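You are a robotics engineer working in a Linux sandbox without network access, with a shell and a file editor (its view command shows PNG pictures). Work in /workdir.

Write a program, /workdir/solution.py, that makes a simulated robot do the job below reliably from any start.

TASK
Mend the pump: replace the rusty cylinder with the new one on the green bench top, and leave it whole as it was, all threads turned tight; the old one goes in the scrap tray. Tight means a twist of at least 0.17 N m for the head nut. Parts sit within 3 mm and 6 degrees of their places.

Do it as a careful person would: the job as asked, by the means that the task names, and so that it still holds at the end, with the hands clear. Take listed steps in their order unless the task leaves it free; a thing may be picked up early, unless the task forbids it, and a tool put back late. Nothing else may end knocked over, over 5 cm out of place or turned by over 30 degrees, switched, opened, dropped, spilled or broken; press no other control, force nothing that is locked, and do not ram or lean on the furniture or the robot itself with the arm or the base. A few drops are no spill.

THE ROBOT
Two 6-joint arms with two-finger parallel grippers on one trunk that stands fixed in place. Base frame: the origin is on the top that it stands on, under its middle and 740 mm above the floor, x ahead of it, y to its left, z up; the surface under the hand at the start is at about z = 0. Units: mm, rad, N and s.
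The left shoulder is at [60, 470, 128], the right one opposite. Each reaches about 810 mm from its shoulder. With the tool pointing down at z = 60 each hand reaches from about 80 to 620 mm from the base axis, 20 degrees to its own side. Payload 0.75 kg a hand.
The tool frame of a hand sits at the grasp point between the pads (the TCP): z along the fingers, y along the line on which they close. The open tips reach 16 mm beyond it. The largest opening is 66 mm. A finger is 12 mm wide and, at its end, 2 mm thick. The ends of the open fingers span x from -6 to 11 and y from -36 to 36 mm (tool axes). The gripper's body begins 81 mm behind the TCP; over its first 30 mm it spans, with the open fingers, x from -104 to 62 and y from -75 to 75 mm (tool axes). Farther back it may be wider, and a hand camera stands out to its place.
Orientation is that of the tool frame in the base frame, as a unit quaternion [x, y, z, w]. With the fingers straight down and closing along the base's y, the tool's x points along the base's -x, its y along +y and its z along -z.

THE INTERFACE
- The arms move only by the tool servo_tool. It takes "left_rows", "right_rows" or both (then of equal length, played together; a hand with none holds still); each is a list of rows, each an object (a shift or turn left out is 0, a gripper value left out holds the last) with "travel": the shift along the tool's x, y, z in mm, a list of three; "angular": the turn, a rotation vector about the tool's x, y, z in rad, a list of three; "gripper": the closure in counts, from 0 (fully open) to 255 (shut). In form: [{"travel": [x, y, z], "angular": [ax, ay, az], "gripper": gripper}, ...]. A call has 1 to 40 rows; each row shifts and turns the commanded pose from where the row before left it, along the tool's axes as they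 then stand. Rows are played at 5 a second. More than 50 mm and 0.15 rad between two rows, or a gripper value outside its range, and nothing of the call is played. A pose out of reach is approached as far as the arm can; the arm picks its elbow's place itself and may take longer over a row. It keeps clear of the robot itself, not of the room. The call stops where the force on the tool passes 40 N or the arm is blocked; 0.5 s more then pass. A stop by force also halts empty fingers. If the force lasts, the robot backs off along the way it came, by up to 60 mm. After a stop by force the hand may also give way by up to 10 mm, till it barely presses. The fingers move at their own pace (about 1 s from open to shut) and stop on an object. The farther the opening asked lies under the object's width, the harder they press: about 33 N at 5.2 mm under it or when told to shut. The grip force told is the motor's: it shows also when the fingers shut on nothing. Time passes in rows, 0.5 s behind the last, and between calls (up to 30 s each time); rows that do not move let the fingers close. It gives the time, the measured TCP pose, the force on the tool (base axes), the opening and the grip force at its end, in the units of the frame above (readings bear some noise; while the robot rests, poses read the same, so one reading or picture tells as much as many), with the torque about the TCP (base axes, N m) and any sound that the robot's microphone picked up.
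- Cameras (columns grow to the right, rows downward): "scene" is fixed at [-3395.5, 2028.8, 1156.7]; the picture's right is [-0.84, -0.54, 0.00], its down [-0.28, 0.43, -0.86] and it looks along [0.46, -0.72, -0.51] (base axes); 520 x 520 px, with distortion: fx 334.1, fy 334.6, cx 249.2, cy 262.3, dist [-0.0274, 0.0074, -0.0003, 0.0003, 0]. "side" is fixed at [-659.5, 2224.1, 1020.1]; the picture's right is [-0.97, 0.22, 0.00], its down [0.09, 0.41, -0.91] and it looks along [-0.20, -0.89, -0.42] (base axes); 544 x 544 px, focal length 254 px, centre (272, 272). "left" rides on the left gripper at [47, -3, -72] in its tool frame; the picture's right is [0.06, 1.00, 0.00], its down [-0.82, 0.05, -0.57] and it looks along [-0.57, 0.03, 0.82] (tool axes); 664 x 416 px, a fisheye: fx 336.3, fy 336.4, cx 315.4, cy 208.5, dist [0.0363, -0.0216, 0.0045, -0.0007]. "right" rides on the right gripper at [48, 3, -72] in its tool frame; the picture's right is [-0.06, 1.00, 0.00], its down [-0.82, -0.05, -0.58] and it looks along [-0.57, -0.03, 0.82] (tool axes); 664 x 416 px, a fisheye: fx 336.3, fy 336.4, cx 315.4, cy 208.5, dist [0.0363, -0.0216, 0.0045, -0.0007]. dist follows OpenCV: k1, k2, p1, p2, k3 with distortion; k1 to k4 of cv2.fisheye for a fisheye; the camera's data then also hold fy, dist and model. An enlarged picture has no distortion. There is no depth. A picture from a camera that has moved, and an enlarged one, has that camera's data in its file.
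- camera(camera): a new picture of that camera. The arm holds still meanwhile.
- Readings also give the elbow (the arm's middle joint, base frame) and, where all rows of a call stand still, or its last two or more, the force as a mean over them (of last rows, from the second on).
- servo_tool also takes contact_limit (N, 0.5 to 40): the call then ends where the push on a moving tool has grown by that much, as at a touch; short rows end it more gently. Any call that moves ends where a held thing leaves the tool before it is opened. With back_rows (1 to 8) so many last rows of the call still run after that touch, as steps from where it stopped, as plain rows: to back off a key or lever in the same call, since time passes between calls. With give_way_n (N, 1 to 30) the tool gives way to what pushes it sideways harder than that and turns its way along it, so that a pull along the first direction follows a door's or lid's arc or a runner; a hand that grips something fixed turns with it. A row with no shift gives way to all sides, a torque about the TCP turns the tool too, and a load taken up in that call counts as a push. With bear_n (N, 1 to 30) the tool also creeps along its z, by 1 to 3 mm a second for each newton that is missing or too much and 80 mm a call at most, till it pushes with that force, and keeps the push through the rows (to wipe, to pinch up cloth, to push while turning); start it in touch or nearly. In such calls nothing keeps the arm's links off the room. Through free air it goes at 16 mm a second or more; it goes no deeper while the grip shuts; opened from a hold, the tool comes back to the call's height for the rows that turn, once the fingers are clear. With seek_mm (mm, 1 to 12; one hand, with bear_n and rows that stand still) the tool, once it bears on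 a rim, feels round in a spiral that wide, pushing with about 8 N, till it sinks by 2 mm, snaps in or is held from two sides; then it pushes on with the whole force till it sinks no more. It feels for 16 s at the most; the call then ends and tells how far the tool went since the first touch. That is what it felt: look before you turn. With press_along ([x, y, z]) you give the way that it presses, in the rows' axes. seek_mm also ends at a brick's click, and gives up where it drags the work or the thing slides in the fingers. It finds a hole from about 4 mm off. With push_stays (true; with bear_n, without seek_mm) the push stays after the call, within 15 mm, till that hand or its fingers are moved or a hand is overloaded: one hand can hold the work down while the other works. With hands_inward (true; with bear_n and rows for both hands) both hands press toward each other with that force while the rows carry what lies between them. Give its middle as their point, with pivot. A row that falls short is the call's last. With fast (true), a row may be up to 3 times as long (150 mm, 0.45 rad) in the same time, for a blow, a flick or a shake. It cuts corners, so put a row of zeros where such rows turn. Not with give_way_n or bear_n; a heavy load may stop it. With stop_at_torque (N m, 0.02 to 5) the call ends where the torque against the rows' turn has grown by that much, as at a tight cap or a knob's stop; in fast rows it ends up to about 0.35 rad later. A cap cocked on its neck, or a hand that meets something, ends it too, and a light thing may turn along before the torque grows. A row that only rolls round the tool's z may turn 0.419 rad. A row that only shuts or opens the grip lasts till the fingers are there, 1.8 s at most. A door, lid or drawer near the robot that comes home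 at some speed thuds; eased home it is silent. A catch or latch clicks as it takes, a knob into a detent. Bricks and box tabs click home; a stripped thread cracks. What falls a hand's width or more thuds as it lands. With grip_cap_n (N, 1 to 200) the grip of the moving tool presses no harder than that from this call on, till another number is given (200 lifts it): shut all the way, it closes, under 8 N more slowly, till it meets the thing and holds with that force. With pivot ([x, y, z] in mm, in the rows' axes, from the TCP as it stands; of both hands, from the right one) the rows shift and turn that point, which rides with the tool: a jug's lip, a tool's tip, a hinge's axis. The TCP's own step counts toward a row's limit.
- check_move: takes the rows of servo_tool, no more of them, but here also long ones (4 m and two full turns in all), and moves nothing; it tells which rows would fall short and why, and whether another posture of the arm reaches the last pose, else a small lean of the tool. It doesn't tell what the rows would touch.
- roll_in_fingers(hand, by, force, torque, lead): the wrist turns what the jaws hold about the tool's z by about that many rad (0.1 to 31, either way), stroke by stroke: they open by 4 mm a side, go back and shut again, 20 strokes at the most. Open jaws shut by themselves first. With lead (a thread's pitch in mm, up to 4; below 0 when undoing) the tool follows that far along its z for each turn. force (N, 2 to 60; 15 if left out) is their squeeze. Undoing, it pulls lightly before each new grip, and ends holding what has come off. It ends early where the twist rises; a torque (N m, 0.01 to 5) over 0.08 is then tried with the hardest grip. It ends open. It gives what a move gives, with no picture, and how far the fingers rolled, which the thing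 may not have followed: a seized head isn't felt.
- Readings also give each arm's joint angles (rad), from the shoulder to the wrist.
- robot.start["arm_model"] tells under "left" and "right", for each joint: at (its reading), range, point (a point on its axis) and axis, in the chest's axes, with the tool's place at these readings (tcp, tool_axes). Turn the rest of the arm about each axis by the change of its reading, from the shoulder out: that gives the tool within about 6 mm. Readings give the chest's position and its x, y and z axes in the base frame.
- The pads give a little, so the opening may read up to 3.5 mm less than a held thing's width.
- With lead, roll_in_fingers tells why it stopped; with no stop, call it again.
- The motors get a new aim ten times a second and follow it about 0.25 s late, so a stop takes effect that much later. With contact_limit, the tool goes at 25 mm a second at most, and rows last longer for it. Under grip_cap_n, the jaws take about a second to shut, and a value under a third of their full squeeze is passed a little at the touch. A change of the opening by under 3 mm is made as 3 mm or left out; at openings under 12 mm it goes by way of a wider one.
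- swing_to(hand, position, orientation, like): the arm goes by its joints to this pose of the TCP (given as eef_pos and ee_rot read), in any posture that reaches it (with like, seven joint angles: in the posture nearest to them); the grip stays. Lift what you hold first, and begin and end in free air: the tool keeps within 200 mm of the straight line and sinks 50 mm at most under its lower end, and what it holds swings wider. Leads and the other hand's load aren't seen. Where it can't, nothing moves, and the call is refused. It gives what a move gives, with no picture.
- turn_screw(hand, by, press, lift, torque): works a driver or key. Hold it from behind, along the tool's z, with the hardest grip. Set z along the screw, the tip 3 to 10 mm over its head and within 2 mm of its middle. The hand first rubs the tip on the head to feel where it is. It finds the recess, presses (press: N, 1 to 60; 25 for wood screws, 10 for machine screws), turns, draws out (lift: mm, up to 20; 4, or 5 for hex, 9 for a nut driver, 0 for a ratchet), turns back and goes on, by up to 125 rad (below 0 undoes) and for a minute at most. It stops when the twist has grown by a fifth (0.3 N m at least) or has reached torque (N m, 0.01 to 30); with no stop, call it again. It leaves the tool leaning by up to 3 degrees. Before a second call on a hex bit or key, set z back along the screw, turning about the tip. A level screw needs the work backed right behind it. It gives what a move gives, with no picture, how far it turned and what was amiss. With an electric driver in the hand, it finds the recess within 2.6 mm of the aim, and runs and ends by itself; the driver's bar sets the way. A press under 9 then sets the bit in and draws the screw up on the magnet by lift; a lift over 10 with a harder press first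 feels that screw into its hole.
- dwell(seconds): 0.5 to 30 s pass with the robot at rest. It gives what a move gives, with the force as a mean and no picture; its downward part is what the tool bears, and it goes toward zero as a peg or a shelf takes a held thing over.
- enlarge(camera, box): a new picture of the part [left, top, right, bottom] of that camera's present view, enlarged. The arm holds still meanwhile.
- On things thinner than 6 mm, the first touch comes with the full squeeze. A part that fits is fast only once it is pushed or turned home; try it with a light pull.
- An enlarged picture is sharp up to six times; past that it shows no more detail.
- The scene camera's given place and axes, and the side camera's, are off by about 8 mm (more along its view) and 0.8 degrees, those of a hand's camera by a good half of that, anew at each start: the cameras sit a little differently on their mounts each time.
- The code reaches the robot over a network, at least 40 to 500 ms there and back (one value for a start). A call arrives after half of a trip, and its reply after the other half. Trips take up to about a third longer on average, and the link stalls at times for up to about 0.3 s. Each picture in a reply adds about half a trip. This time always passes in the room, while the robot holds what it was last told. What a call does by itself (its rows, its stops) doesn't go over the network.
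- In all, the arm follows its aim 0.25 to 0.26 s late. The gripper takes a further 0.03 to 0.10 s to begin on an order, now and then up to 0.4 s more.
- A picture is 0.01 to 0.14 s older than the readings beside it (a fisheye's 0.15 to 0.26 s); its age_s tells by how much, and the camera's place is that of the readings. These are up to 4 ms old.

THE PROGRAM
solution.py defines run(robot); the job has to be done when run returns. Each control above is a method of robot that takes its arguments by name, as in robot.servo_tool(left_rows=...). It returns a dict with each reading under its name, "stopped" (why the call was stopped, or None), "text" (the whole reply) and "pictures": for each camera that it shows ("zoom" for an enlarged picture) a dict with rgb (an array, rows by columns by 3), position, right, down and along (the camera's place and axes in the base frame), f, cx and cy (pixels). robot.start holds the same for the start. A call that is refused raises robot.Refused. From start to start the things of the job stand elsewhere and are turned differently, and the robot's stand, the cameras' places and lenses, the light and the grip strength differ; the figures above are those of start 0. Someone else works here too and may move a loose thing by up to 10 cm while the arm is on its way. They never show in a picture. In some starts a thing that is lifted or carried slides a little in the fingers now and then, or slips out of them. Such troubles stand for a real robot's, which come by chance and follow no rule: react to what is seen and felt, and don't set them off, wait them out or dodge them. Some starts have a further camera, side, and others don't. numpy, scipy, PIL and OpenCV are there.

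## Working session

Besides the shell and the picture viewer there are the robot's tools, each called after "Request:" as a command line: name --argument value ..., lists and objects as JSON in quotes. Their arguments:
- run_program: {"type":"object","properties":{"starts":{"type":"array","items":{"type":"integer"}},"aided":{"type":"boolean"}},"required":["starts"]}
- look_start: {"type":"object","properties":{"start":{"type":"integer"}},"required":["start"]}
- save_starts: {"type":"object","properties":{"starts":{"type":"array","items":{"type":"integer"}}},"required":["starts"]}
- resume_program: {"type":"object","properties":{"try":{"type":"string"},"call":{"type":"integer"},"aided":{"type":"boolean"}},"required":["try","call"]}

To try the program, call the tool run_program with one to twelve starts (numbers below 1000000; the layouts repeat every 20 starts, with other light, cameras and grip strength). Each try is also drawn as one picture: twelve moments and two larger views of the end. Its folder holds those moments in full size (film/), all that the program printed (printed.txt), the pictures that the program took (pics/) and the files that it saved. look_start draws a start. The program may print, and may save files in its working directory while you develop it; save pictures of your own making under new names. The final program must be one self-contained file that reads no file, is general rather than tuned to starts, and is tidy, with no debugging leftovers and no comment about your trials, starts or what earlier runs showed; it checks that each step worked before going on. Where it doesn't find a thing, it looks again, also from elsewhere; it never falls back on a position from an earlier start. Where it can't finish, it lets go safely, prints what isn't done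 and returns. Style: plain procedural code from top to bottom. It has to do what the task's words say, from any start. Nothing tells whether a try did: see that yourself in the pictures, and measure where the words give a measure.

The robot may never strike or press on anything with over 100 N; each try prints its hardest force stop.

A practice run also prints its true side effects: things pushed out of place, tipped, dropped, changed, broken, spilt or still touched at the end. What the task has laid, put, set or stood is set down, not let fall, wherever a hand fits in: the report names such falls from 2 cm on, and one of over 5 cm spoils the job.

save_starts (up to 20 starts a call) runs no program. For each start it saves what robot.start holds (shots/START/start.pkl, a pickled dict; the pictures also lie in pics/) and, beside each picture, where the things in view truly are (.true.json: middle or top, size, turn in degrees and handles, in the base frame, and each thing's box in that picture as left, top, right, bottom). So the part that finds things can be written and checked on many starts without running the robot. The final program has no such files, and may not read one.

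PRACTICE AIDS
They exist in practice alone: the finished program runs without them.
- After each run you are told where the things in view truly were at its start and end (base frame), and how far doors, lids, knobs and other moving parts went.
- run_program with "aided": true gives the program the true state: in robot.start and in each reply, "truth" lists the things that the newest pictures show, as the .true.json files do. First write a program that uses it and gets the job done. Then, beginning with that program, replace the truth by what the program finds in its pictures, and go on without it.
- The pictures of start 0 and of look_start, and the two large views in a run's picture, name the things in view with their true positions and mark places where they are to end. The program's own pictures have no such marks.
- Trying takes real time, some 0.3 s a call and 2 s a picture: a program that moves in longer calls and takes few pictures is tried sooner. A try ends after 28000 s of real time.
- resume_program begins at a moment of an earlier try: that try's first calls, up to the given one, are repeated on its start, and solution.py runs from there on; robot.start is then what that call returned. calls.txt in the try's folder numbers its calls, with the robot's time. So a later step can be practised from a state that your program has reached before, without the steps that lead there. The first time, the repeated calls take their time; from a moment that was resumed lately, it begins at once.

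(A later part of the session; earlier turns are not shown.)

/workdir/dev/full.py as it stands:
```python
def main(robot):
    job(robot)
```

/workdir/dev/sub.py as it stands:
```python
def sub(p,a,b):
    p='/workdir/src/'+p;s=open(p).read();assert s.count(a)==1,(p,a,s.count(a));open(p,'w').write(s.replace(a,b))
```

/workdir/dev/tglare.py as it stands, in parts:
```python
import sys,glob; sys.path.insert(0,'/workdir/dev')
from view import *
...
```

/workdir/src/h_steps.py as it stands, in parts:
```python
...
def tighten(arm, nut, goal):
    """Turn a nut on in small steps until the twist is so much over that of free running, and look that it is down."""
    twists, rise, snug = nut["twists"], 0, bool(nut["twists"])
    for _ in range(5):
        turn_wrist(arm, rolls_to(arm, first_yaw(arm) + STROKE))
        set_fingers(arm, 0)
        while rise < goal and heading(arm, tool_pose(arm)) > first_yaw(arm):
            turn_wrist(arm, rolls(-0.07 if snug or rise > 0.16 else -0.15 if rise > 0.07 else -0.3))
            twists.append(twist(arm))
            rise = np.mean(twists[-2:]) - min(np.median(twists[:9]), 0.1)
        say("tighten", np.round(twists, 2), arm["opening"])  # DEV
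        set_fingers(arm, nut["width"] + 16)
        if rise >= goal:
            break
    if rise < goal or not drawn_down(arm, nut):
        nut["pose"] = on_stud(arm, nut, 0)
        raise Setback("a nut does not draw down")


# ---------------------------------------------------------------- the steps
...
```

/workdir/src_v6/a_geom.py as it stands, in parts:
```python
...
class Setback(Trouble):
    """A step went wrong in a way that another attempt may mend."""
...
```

```bash
cd /workdir; grep -vE "truth|locate" runs/072_start414/dev.txt | cut -c1-170 | head -90; cat src/f_survey.py
```

```text
[3 p1]    spot left 0.55 31 nut [0. 0. 0.] [0. 0. 0.] at [-39.   95.  190.3]
[3 p1] SETBACK a nut does not stand on its stud
[18 p5]   guess nut 4 0.65 0.29 [ -1.  98. 189.] 38
[27 p8] closely nut 3 0.53 0.36 [ -5. 104. 198.] 156
[27 p8]   guess nut 4 0.57 0.36 [-39.  82. 198.] 67
[36 p11] closely nut 3 0.63 0.40 [-39.  81. 198.] 62
[36 p11]    found left 
[39 p11] set right nut left width 22.6 pick -9.0 set -52.0 tilt 62.0 to 0.0 [-125.   85.    0.] fails 0.0
[41 p12]    spot left 0.86 86 nut [-0.4  0.3 -0.3] [6.  0.1 0.4] at [-38.8  94.7 191.1]
[43 p13]    spot left 0.89 93 nut [0.1 0.1 0.8] [0.5 0.2 0.3] at [-38.8  94.8 191.9]
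[48 p13] close in nut [-0.3  0.4 -0.6] [ 0.2  0.1 -0.1]
[49 p13] grab nut 23.9
[52 p14]    grip left 0.90 89 nut [0.1 0.  0.3] [-0.1  0.2  0.1] at [-39.5  95.6 212.2] 68.8
[54 p15]    grip left 0.77 82 nut [-5.2  0.4 -9.6] [-0.6 -2.1  0.7] at [-124.3   88.    47.9] 2.9
[56 p15]    press [-0.5 -4.1  8.2] [-1.5 -0.2 -0.2] F [2.5, 11.4, 19.9] slack [  0  23   5   1 -12  14] open 23.0
[60 p16]    spot left 0.68 38 nut [ 6.5 -0.2 -0.5] [ 0.  0. -0.] at [-119.3   80.2    7.8]
[63 p16] set right nut left width 22.6 pick -7.0 set -8.0 tilt 0.0 to 0.0 [-125.  130.    0.] fails 0.0
[65 p17]    spot left 0.68 38 nut [-1.4 -4.6  1.7] [0. 0. 0.] at [-120.7   75.6    9.5]
[67 p18]    spot left 0.82 46 nut [ 0.2 -0.2 -3.2] [-0. -0.  0.] at [-120.6   75.4    6.3]
[72 p18] close in nut [-0.2  0.6 -1.1] [ 0.3 -0.   0.1]
[73 p18] grab nut 23.9
[76 p19]    grip left 0.95 53 nut [-1.6 -0.2  4. ] [ 0.   0.1 -0. ] at [-125.1   79.8   32.9] 0.2
[78 p20]    grip left 1.00 56 nut [-0.7  0.1  1. ] [ 0. -0.  0.] at [-124.6  128.5   36.4] 0.7
[80 p20]    press [0.6 0.4 0.6] [ 0.2  0.  -0.1] F [-0.6, 1.1, 9.2] slack [  2   6   3  -3 -11   7] open 23.9
[84 p21]    spot left 0.61 34 nut [0.9 0.1 4. ] [-0.  0.  0.] at [-123.6  130.4    4.6]
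[88 p22]    spot left 0.62 35 nut [ 1.2 -0.6  1.4] [-0.  0.  0.] at [-122.3  129.8    5.9]
[90 p23]    spot left 0.84 47 nut [ 0.4 -0.6 -1.1] [0. 0. 0.] at [-121.9  129.2    4.8]
[95 p23] close in nut [ 0.1 -1.3  0.8] [-0.3  0.1 -0.1]
[96 p23] grab nut 22.3
[99 p24]    grip left 0.81 39 nut [-6.8 -0.2  3.7] [-0.1  0.6  0. ] at [-127.7  132.2   30.7] 0.4
[102 p25]    grip left 0.86 42 nut [-0.8  0.2  1.3] [-0.1  0.6 -0. ] at [-40.4  94.1 213. ] 0.6
[104 p26]    grip left 0.84 41 nut [-0.1  0.1  0.3] [-0.1  0.3 -0. ] at [-39.3  94.5 197.9] 0.6
[107 p26]   above [ 0.   0.5 -0.3] [ 0.1 -0.   0. ]
[108 p26]    press [-1.1  1.  -0.5] [ 0.5  0.1 -0.1] F [-0.4, -1.3, -0.1] slack [ -2  -2   4  -2 -11   0] open 19.3
[109 p27]    grip left 0.86 42 nut [ 0.6 -0.  -1. ] [-0.1 -0.3  0. ] at [-39.9  96.2 190.8] 0.1
[110 p27]    press [-0.8  0.8  0.5] [-0.2 -0.  -0.4] F [-0.5, 1.4, -1.5] slack [-2  5 -1  0 -1  4] open 19.3
[115 p28]    spot left 0.88 49 nut [-0.9  0.9  0.3] [-0. -0.  0.] at [-39.9  95.9 190.3]
[124 p29]    spot left 0.84 47 nut [-0.9  0.8  0.3] [-0. -0.  0.] at [-39.9  95.8 188.5]
[133 p30]    spot left 0.91 51 nut [-0.9  1.1  0.6] [-0. -0.  0.] at [-39.9  96.1 187. ]
[142 p31]    spot left 0.89 50 nut [-0.9  1.   0.6] [-0. -0.  0.] at [-39.9  96.  185.1]
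[157 p31] tighten [ 0.03  0.04  0.04 -0.    0.05  0.01  0.06  0.07  0.05  0.05  0.05  0.02  0.06] 22.9
[167 p31] tighten [ 0.03  0.04  0.04 -0.    0.05  0.01  0.06  0.07  0.05  0.05  0.05  0.02  0.06  0.03  0.07  0.04  0.08  0.13  0.11  0.16] 22.9
[173 p33]    spot left 0.69 77 nut [0.1 0.7 0.3] [-0.  0. -0.] at [-38.9  95.7 184.3]
[177 p34]    spot left 0.77 43 nut [-0.3 -1.   2. ] [0. 0. 0.] at [187.8  67.6   6.7]
[179 p35]    spot left 0.91 51 nut [-0.1  0.7 -3.5] [-0. -0. -0.] at [187.7  68.3   3.2]
[183 p35] close in nut [-1.4  0.7 -1.6] [0.2 0.3 0.1]
[184 p35] grab nut 22.9
[187 p36]    grip left 0.96 54 nut [-0.6 -0.2  1. ] [-0.   0.1 -0. ] at [185.8  69.4  32. ] 0.1
[190 p37]    grip left 0.96 54 nut [-0.4  0.1  0.5] [-0.1 -0.1  0. ] at [ 38.7  95.2 214.9] 0.3
[192 p38]    grip left 0.98 55 nut [-0.1  0.1  0. ] [-0.1 -0.1 -0. ] at [ 39.4  94.5 198.8] 0.1
[195 p38]   above [-0.7 -0.5  0.4] [-0.1  0.   0.1]
[196 p38]    press [0.3 1.  0.2] [0.3 0.  0. ] F [0.5, -1.6, 7.5] slack [ 1  0  5  1 -9  1] open 22.9
[197 p39]    grip left 1.00 56 nut [ 0.4 -0.  -0.1] [-0.  -0.4 -0. ] at [ 39.4  96.5 191.3] 0.2
[198 p39]    press [0.1 1.4 1. ] [-0.2 -0.1 -0.1] F [-0.3, 3.7, -3.3] slack [ 1  7 -1  1 -2  3] open 22.9
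[203 p40]    spot left 1.00 56 nut [0.5 1.6 1.4] [-0. -0.  0.] at [ 39.5  96.6 191.4]
[214 p41]    spot left 0.95 53 nut [0.5 1.3 1.2] [-0. -0.  0.] at [ 39.5  96.3 189.4]
[225 p42]    spot left 0.98 55 nut [0.4 1.6 1.4] [-0. -0.  0.] at [ 39.4  96.6 187.8]
[236 p43]    spot left 0.96 54 nut [0.4 1.4 1.3] [-0. -0.  0.] at [ 39.4  96.4 185.8]
[254 p43] tighten [0.01 0.03 0.05 0.06 0.1  0.1  0.08 0.14 0.1  0.13 0.18 0.17 0.12 0.17] 22.9
[264 p43] tighten [0.01 0.03 0.05 0.06 0.1  0.1  0.08 0.14 0.1  0.13 0.18 0.17 0.12 0.17 0.03 0.19 0.27 0.23 0.28 0.3  0.41] 23.0
[270 p45]    spot left 0.82 92 nut [-0.4  0.7  0.6] [-0.  0. -0.] at [ 38.6  95.7 184.6]
[272 p46]    spot left 0.71 40 nut [-0.6  1.2  3.1] [-0. -0. -0.] at [-39.6  96.9 187.4]
[274 p47]    spot left 0.80 45 nut [-0.4  1.7  1.8] [-0. -0.  0.] at [-40.   98.6 189.3]
[278 p47] close in nut [-0.1 -0.6 -0.1] [ 0.  -0.   0.1]
[283 p47] tighten [ 0.03  0.04  0.04 -0.    0.05  0.01  0.06  0.07  0.05  0.05  0.05  0.02  0.06  0.03  0.07  0.04  0.08  0.13  0.11  0.16  0.19  0.34  0.52] 23.2
[289 p49]    spot left 0.69 77 nut [-0.7  0.9  1. ] [-0. -0. -0.] at [-39.7  95.9 185. ]
[289 p49] CHECKPOINT fit_nuts
[292 p50]    spot right 0.89 57 pipe [ 4.7 -0.   0.2] [-0.   0.   0.1] at [  0.3 -94.2 208.2]
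[294 p51]    spot right 0.83 53 pipe [-0.1  0.1  0.4] [-0.   0.   0.1] at [  0.2 -94.1 208.6]
[297 p51] close in pipe [ 0.1 -0.2  0.2] [-0.1 -0.   0. ]
[298 p51] grab pipe 8.6
[301 p52]    grip right 0.81 48 pipe [-0.6 -0.1 -0.7] [0.1 2.  0. ] at [ -0.1 -94.3 257. ] 2.1
[308 p54]    grip left 0.67 157 pipe [ 0.6 -0.5 -0.9] [-0.6 -1.9 -0.1] at [  0.7   0.  255.9] 1.9
[312 p56]    grip left 0.60 141 pipe [-0.3  0.4  1.4] [ 0.6  0.1 -0.3] at [  0.4   1.6 240.6] 0.7
[315 p56]   above [ 0.5 -0.2 -2.2] [-0.4 -0.2 -0.2]
[316 p56]    press [-0.6  0.4 -3.4] [-0.3  0.1 -0.1] F [1.6, 8.8, 3.9] slack [-1 -4 -1 -1  0 -3] open 8.6
[319 p58]    grip left 0.66 122 pipe [ 0.3 -0.1 -1.3] [ 0.6  0.1 -0. ] at [ -0.5  -0.2 230.7] 0.6
[320 p58]    press [-0.4 -0.9  0.6] [ 1.3 -0.2 -0.1] F [-0.4, -1.4, 7.1] slack [-1 18 11  0 -6 -3] open 8.6
[326 p60]    spot left 0.64 144 pipe [0.1 0.1 0.8] [-0.1  0.  -0.4] at [  0.1   0.1 224.8]
[326 p60] CHECKPOINT fit_pipe
# ---------------------------------------------------------------- the bench

CELL = 5
CELLS = np.stack(np.meshgrid(span(380, CELL) + 60, span(680, CELL), 0, indexing="ij"), -1)[:, :, 0]
HAND_BODY = np.array([(0, -45, -100, 36), (0, 45, -100, 36), (45, 0, -82, 20), (-78, 0, -110, 32), (-40, 0, -125, 32),
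                      (0, 0, -150, 42), (0, 0, -205, 45)])


def colours(picture, points):
    """The colours at which points show; black where they do not."""
    pixels = project(picture, carry(inv(picture["eye"]), points))
    seen = in_view(picture, pixels)
    column, row = np.moveaxis(np.rint(pixels * seen[..., None]).astype(int), -1, 0)
    seen = seen & (picture["open"][row, column] > 0)
    return cv2.medianBlur(picture["rgb"], 5)[row, column] * seen[..., None].astype(float)


def greenness(picture):
    """How much greener than red each cell of the bench shows."""
    red, green, blue = np.moveaxis(colours(picture, CELLS), -1, 0)
    return green / (red + 1) * (green > 1.03 * blue) * (green > 30)


def map_bench(arm, pictures, things=()):
    """Note the cells that show bare or lie under things, and for each cell the distance to whatever else there is."""
    bench, greens = arm["bench"], np.array([greenness(picture) for picture in pictures])
    if "green" not in arm:
        arm["green"] = np.percentile(greens[greens > 0], 85)
    bench["bare"] |= (greens > 0.88 * arm["green"]).any(0)
    for shape in things:
        bench["bare"] |= gap_to(shape, CELLS + (0, 0, 2)) < 22
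    whole = cv2.morphologyEx(bench["bare"].astype(np.uint8), cv2.MORPH_CLOSE, np.ones((7, 7)))
    rear, front = np.flatnonzero(whole.sum(1) * CELL > 250)[[0, -1]]
    whole[front - 2:] = False
    whole[:rear + 2] = np.abs(CELLS[0, :, 1] - from_base(arm, np.eye(4))[1, 3]) > 90
    bench["free"] = cv2.distanceTransform(np.pad(whole, 1), cv2.DIST_L2, 5)[1:-1, 1:-1] * CELL
    bench["places"] = CELLS[rear + 10::3, ::3].reshape(-1, 3)
    bench["edge"], bench["wall"] = CELLS[[rear, front], 0, 0]


def free_at(arm, points):
    """How far points are from what is unknown, which counts as tall."""
    free = arm["bench"]["free"]
    cells = np.rint((points[..., :2] - CELLS[0, 0, :2]) / CELL).astype(int).clip(0, np.subtract(free.shape, 1))
    return free[cells[..., 0], cells[..., 1]]


def room_at(arm, points, *but):
    """How far points are from all things; each collision makes an arm keep farther from what is unknown."""
    gaps = [gap_to(shape, points) for shape in present(arm["scene"], *but)]
    return np.min([free_at(arm, points) - 8 * arm["stops"], *gaps], 0)


def hand_balls(opening):
    """The hand as balls in the tool's axes: middles and radii."""
    tip = np.array([(x, y, TIP, 0) for x in (-1.2, 3.7, 8.7) for y in (0, 2.5)])
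    root = np.array([(x, y, -45, 0) for x in (-24, 0, 22) for y in (6, 30)])
    finger = np.vstack([*np.linspace(tip, root, 7), (0, 24, -62, 26)]) + (0, opening / 2, 0, 0)
    return np.vstack([finger, finger * (1, -1, 1, 1), HAND_BODY])


def headroom(balls, poses):
    """How far above the bench balls that ride with the tool are at each of its poses."""
    return (carry(poses, balls[:, :3])[..., 2] - 1.15 * balls[:, 3]).min(-1)


def room_for(arm, balls, poses, *but):
    """How much room balls that ride with the tool have at each of its poses."""
    return (room_at(arm, carry(np.array(poses), balls[:, :3]), *but) - balls[:, 3]).min(1)


def rustiness(scene, pictures, side):
    """How much redder than green the wall of a head's cylinder shows."""
    wall = post(0, side * HEAD_Y, 27.8, range(CYLINDER_Z + 6, PLATE_Z - 8, 4))
    seen = np.vstack([colours(picture, wall[~hidden(wall, picture["eye"][:3, 3], present(scene))])
                      for picture in pictures])
    seen = seen[seen.any(1)]
    return np.median((seen[:, 0] - seen[:, 1]) / seen.sum(1))


# ---------------------------------------------------------------- getting about

def from_base(arm, pose):
    return nudge(arm["calibration"][:6]) @ pose


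def outwards(arm, places):
    """The level way from the shoulder to places."""
    return (places - carry(from_base(arm, np.eye(4)), arm["points"][0])) * (1, 1, 0)


def from_shoulder(arm, places):
    return norm(outwards(arm, places), axis=-1)


def heading(arm, pose):
    """The yaw of a pose, counted without a jump through all that the wrist can turn to."""
    return (yaw_of(pose) + arm["side"] + np.pi) % (2 * np.pi) - np.pi - arm["side"]


def between(arm, start, end):
    """Evenly spaced poses from one pose to another, turning the way that the wrist can."""
    yaws = heading(arm, start), heading(arm, end)
    first, last = (stepped(pose, np.eye(6)[5] * -yaw) for pose, yaw in zip((start, end), yaws))
    step = gap(first, last)
    count = int(max(norm(step[:3]) / 30, norm(step[3:]) / 0.12, abs(yaws[1] - yaws[0]) / 0.12)) + 1
    return [stepped(stepped(first, step * share), np.eye(6)[5] * np.interp(share, (0, 1), yaws))
            for share in np.linspace(0, 1, count + 1)]


def balls_with(shape, grip, opening):
    """The hand with a part in it."""
    return np.vstack([hand_balls(opening), np.pad(carry(grip, shape["corners"]), ((0, 0), (0, 1)))])


def balls_of(arm):
    return balls_with(arm["load"], arm["grip"], arm["opening"]) if arm["load"] else hand_balls(66)


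def raised(arm, pose, height):
    """A pose lifted to a height; far out the tool gets so high only if it leans."""
    if height <= pose[2, 3]:
        return pose
    pose = shifted(pose, z=height - pose[2, 3])
    axis = np.cross(outwards(arm, pose[:3, 3]), (0, 0, 1))
    for lean in (0, 0.15, 0.3, 0.45):
        leaned = stepped(pose, np.r_[0, 0, 0, lean * axis / norm(axis)])
        if joints_for(arm, shifted(leaned, z=15), arm["zero"]) is not None:
            return leaned
    return pose


def route(arm, start, end, balls, *but):
    """Poses that lead up, across and down again, clear of the wall and no higher than things are in the way."""
    if norm(end[:2, 3] - start[:2, 3]) < 20 and norm(gap(start, end)[3:]) < 0.2:
        return [end]
    for height in range(110, 300, 15):
        across = np.array(between(arm, raised(arm, start, height), raised(arm, end, height)))
        front = (carry(across, balls[:, :3])[..., 0] + balls[:, 3]).max(1)
        across[:, 0, 3] -= (front + 18 - arm["bench"]["wall"]).clip(0)
        if room_for(arm, balls, across, *but).min() > 17:
            break
    return [*across, end]


def reachable(arm, poses):
    """Whether the hand gets through the poses, with its forearm off the things and clear of the robot itself."""
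    path = joint_path(arm, poses, 45)
    if path is None:
        return False
    elbow, _, wrist = carry(from_base(arm, np.eye(4)), chain(arm, path[-1])[2][2:5])
    if min(gap_to(shape, np.linspace(elbow, wrist, 8)).min() for shape in present(arm["scene"])) < 45:
        return False
    rows = rows_through(arm, path[::-(len(path) // 12 + 1)][::-1], most=(1e3, 9))
    try:
        return "fall short" not in arm["robot"].check_move(**{arm["name"] + "_rows": rows})["text"]
    except arm["robot"].Refused:
        return False


def travel(arm, pose, pace=35, opening=None):
    move(arm, *route(arm, tool_pose(arm), pose, balls_of(arm)), pace=pace, opening=opening)


def stand_by(arm):
    """Take the hand up and out to its own side; where no straight way leads there, rear up and go by the joints."""
    pose = from_base(arm, hand_at((230, arm["side"] * 340, 320), -arm["side"] * 0.6))
    if norm(gap(tool_pose(arm), pose)[:3]) > 25:
        way = route(arm, tool_pose(arm), pose, balls_of(arm))
        path = joint_path(arm, way, 45)
        if path is None:
            path = joint_path(arm, way[:1], 30) or [arm["joints"]]
            reared = path[-1] - np.eye(6)[1] * np.clip(path[-1][1] + 0.3, 0, 0.6)
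            path += [*np.linspace(path[-1], reared, 10), *np.linspace(reared, joints_for(arm, pose, arm["zero"]), 30)]
        follow(arm, path)


def survey(arm):
    """Learn where the camera sits on the hand and the hand against the pump, and picture this side of the bench."""
    side = arm["side"]
    mounted = find_mount(arm, arm["robot"].start["pictures"][arm["name"]])
    for x, y, yaw in ((150, 190, 1.57), (170, 130, 1.2), (220, 200, 1.57), (130, 90, 0)):
        move(arm, hand_at((x, side * y, 325), -side * yaw), pace=45)
        picture = snapshot(arm)
        mounted = mounted or find_mount(arm, picture)
        place_eye(arm, picture)
        if mounted and find_pump(arm, picture):
            break
    else:
        raise Trouble(f"the {arm['name']} hand does not find the pump")
    pictures = []
    for x, y, z, yaw in ((0, 170, 290, 1.57), (-10, 130, 290, 0.8), (-25, 110, 300, 0)):
        move(arm, hand_at((x, side * y, z), -side * yaw), pace=45)
        pictures.append(look(arm, wide=True))
    for x, y, yaw, lean in ((60, 260, 0, -0.4), (220, 200, 0, 0), (275, 400, 1, -0.2), (190, 300, 2.6, 0)):
        move(arm, from_base(arm, hand_at((x, side * y, 320), -side * yaw, lean)), pace=45)
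        pictures.append(look(arm))
    stand_by(arm)
    return pictures


def look_around(arms, point, distances, count):
    """Pictures of a point from sides that lie as far apart as the hands' reach allows."""
    pictures = []
    for arm in sorted(arms, key=lambda arm: from_shoulder(arm, point)):
        sight = np.array((0.55, -0.25, 0.8) if arm["load"] else (0, -0.22, 1))
        poses = np.vstack([pose_of(point) @ ROUND[::2] @ hand_at((0, 0, 0), 0, lean)
                           @ pose_of(-carry(arm["mount"], sight * distance))
                           for distance in distances for lean in (-0.15, 0.1, 0.4, 0.7)])
        eyes = (poses @ arm["mount"])[:, :3, 3]
        blind = room_at(arm, np.linspace(point, eyes, 24)[2:]).min(0) <= 0
        worth = (room_for(arm, balls_of(arm), poses) > 20) * (1 - 0.7 * blind) * np.repeat([1, 0.7], len(poses) // 2)
        worth *= DICE.uniform(0.8, 1, len(poses))
        apart = 400 - 0.1 * norm(poses[:, :3, 3] - tool_pose(arm)[:3, 3], axis=1)
        while len(pictures) < count and (apart * worth > 20).any():
            index = (apart * worth).argmax()
            worth[index] = 0
            if joints_for(arm, poses[index], arm["zero"]) is not None:
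                stand_by(arm["other"])
                if reachable(arm, route(arm, tool_pose(arm), poses[index], balls_of(arm))):
                    travel(arm, poses[index], 45, None if arm["load"] else 66)
                    pictures.append(look(arm))
                    map_bench(arm, pictures[-1:])
                    apart = np.minimum(apart, norm(eyes - eyes[index], axis=1))
    return pictures
```

```bash
cd /workdir; cat > /tmp/p4.py <<'EOF'
import sys; sys.path.insert(0,'/workdir/dev')
from sub import sub
sub('h_steps.py','''        raise Setback("a nut does not draw down")
''','''        raise Setback("a nut does not draw down")
    nut["state"] = "fixed"
''')
EOF
python3 /tmp/p4.py; ./build.sh dev/full.py; cat > /tmp/summ.sh <<'EOF'
#!/bin/bash
for d in /workdir/runs/$1_*; do echo "== $(basename $d): $(grep -c SETBACK $d/dev.txt) setbacks; $(grep -E '^\[.*\]   ! ' $d/dev.txt | cut -c1-110 | head -5 | tr '\n' '|')"; grep -E "SETBACK|Trouble" $d/dev.txt | cut -c1-150; done
EOF
chmod +x /tmp/summ.sh
```

```text
(no output)
```

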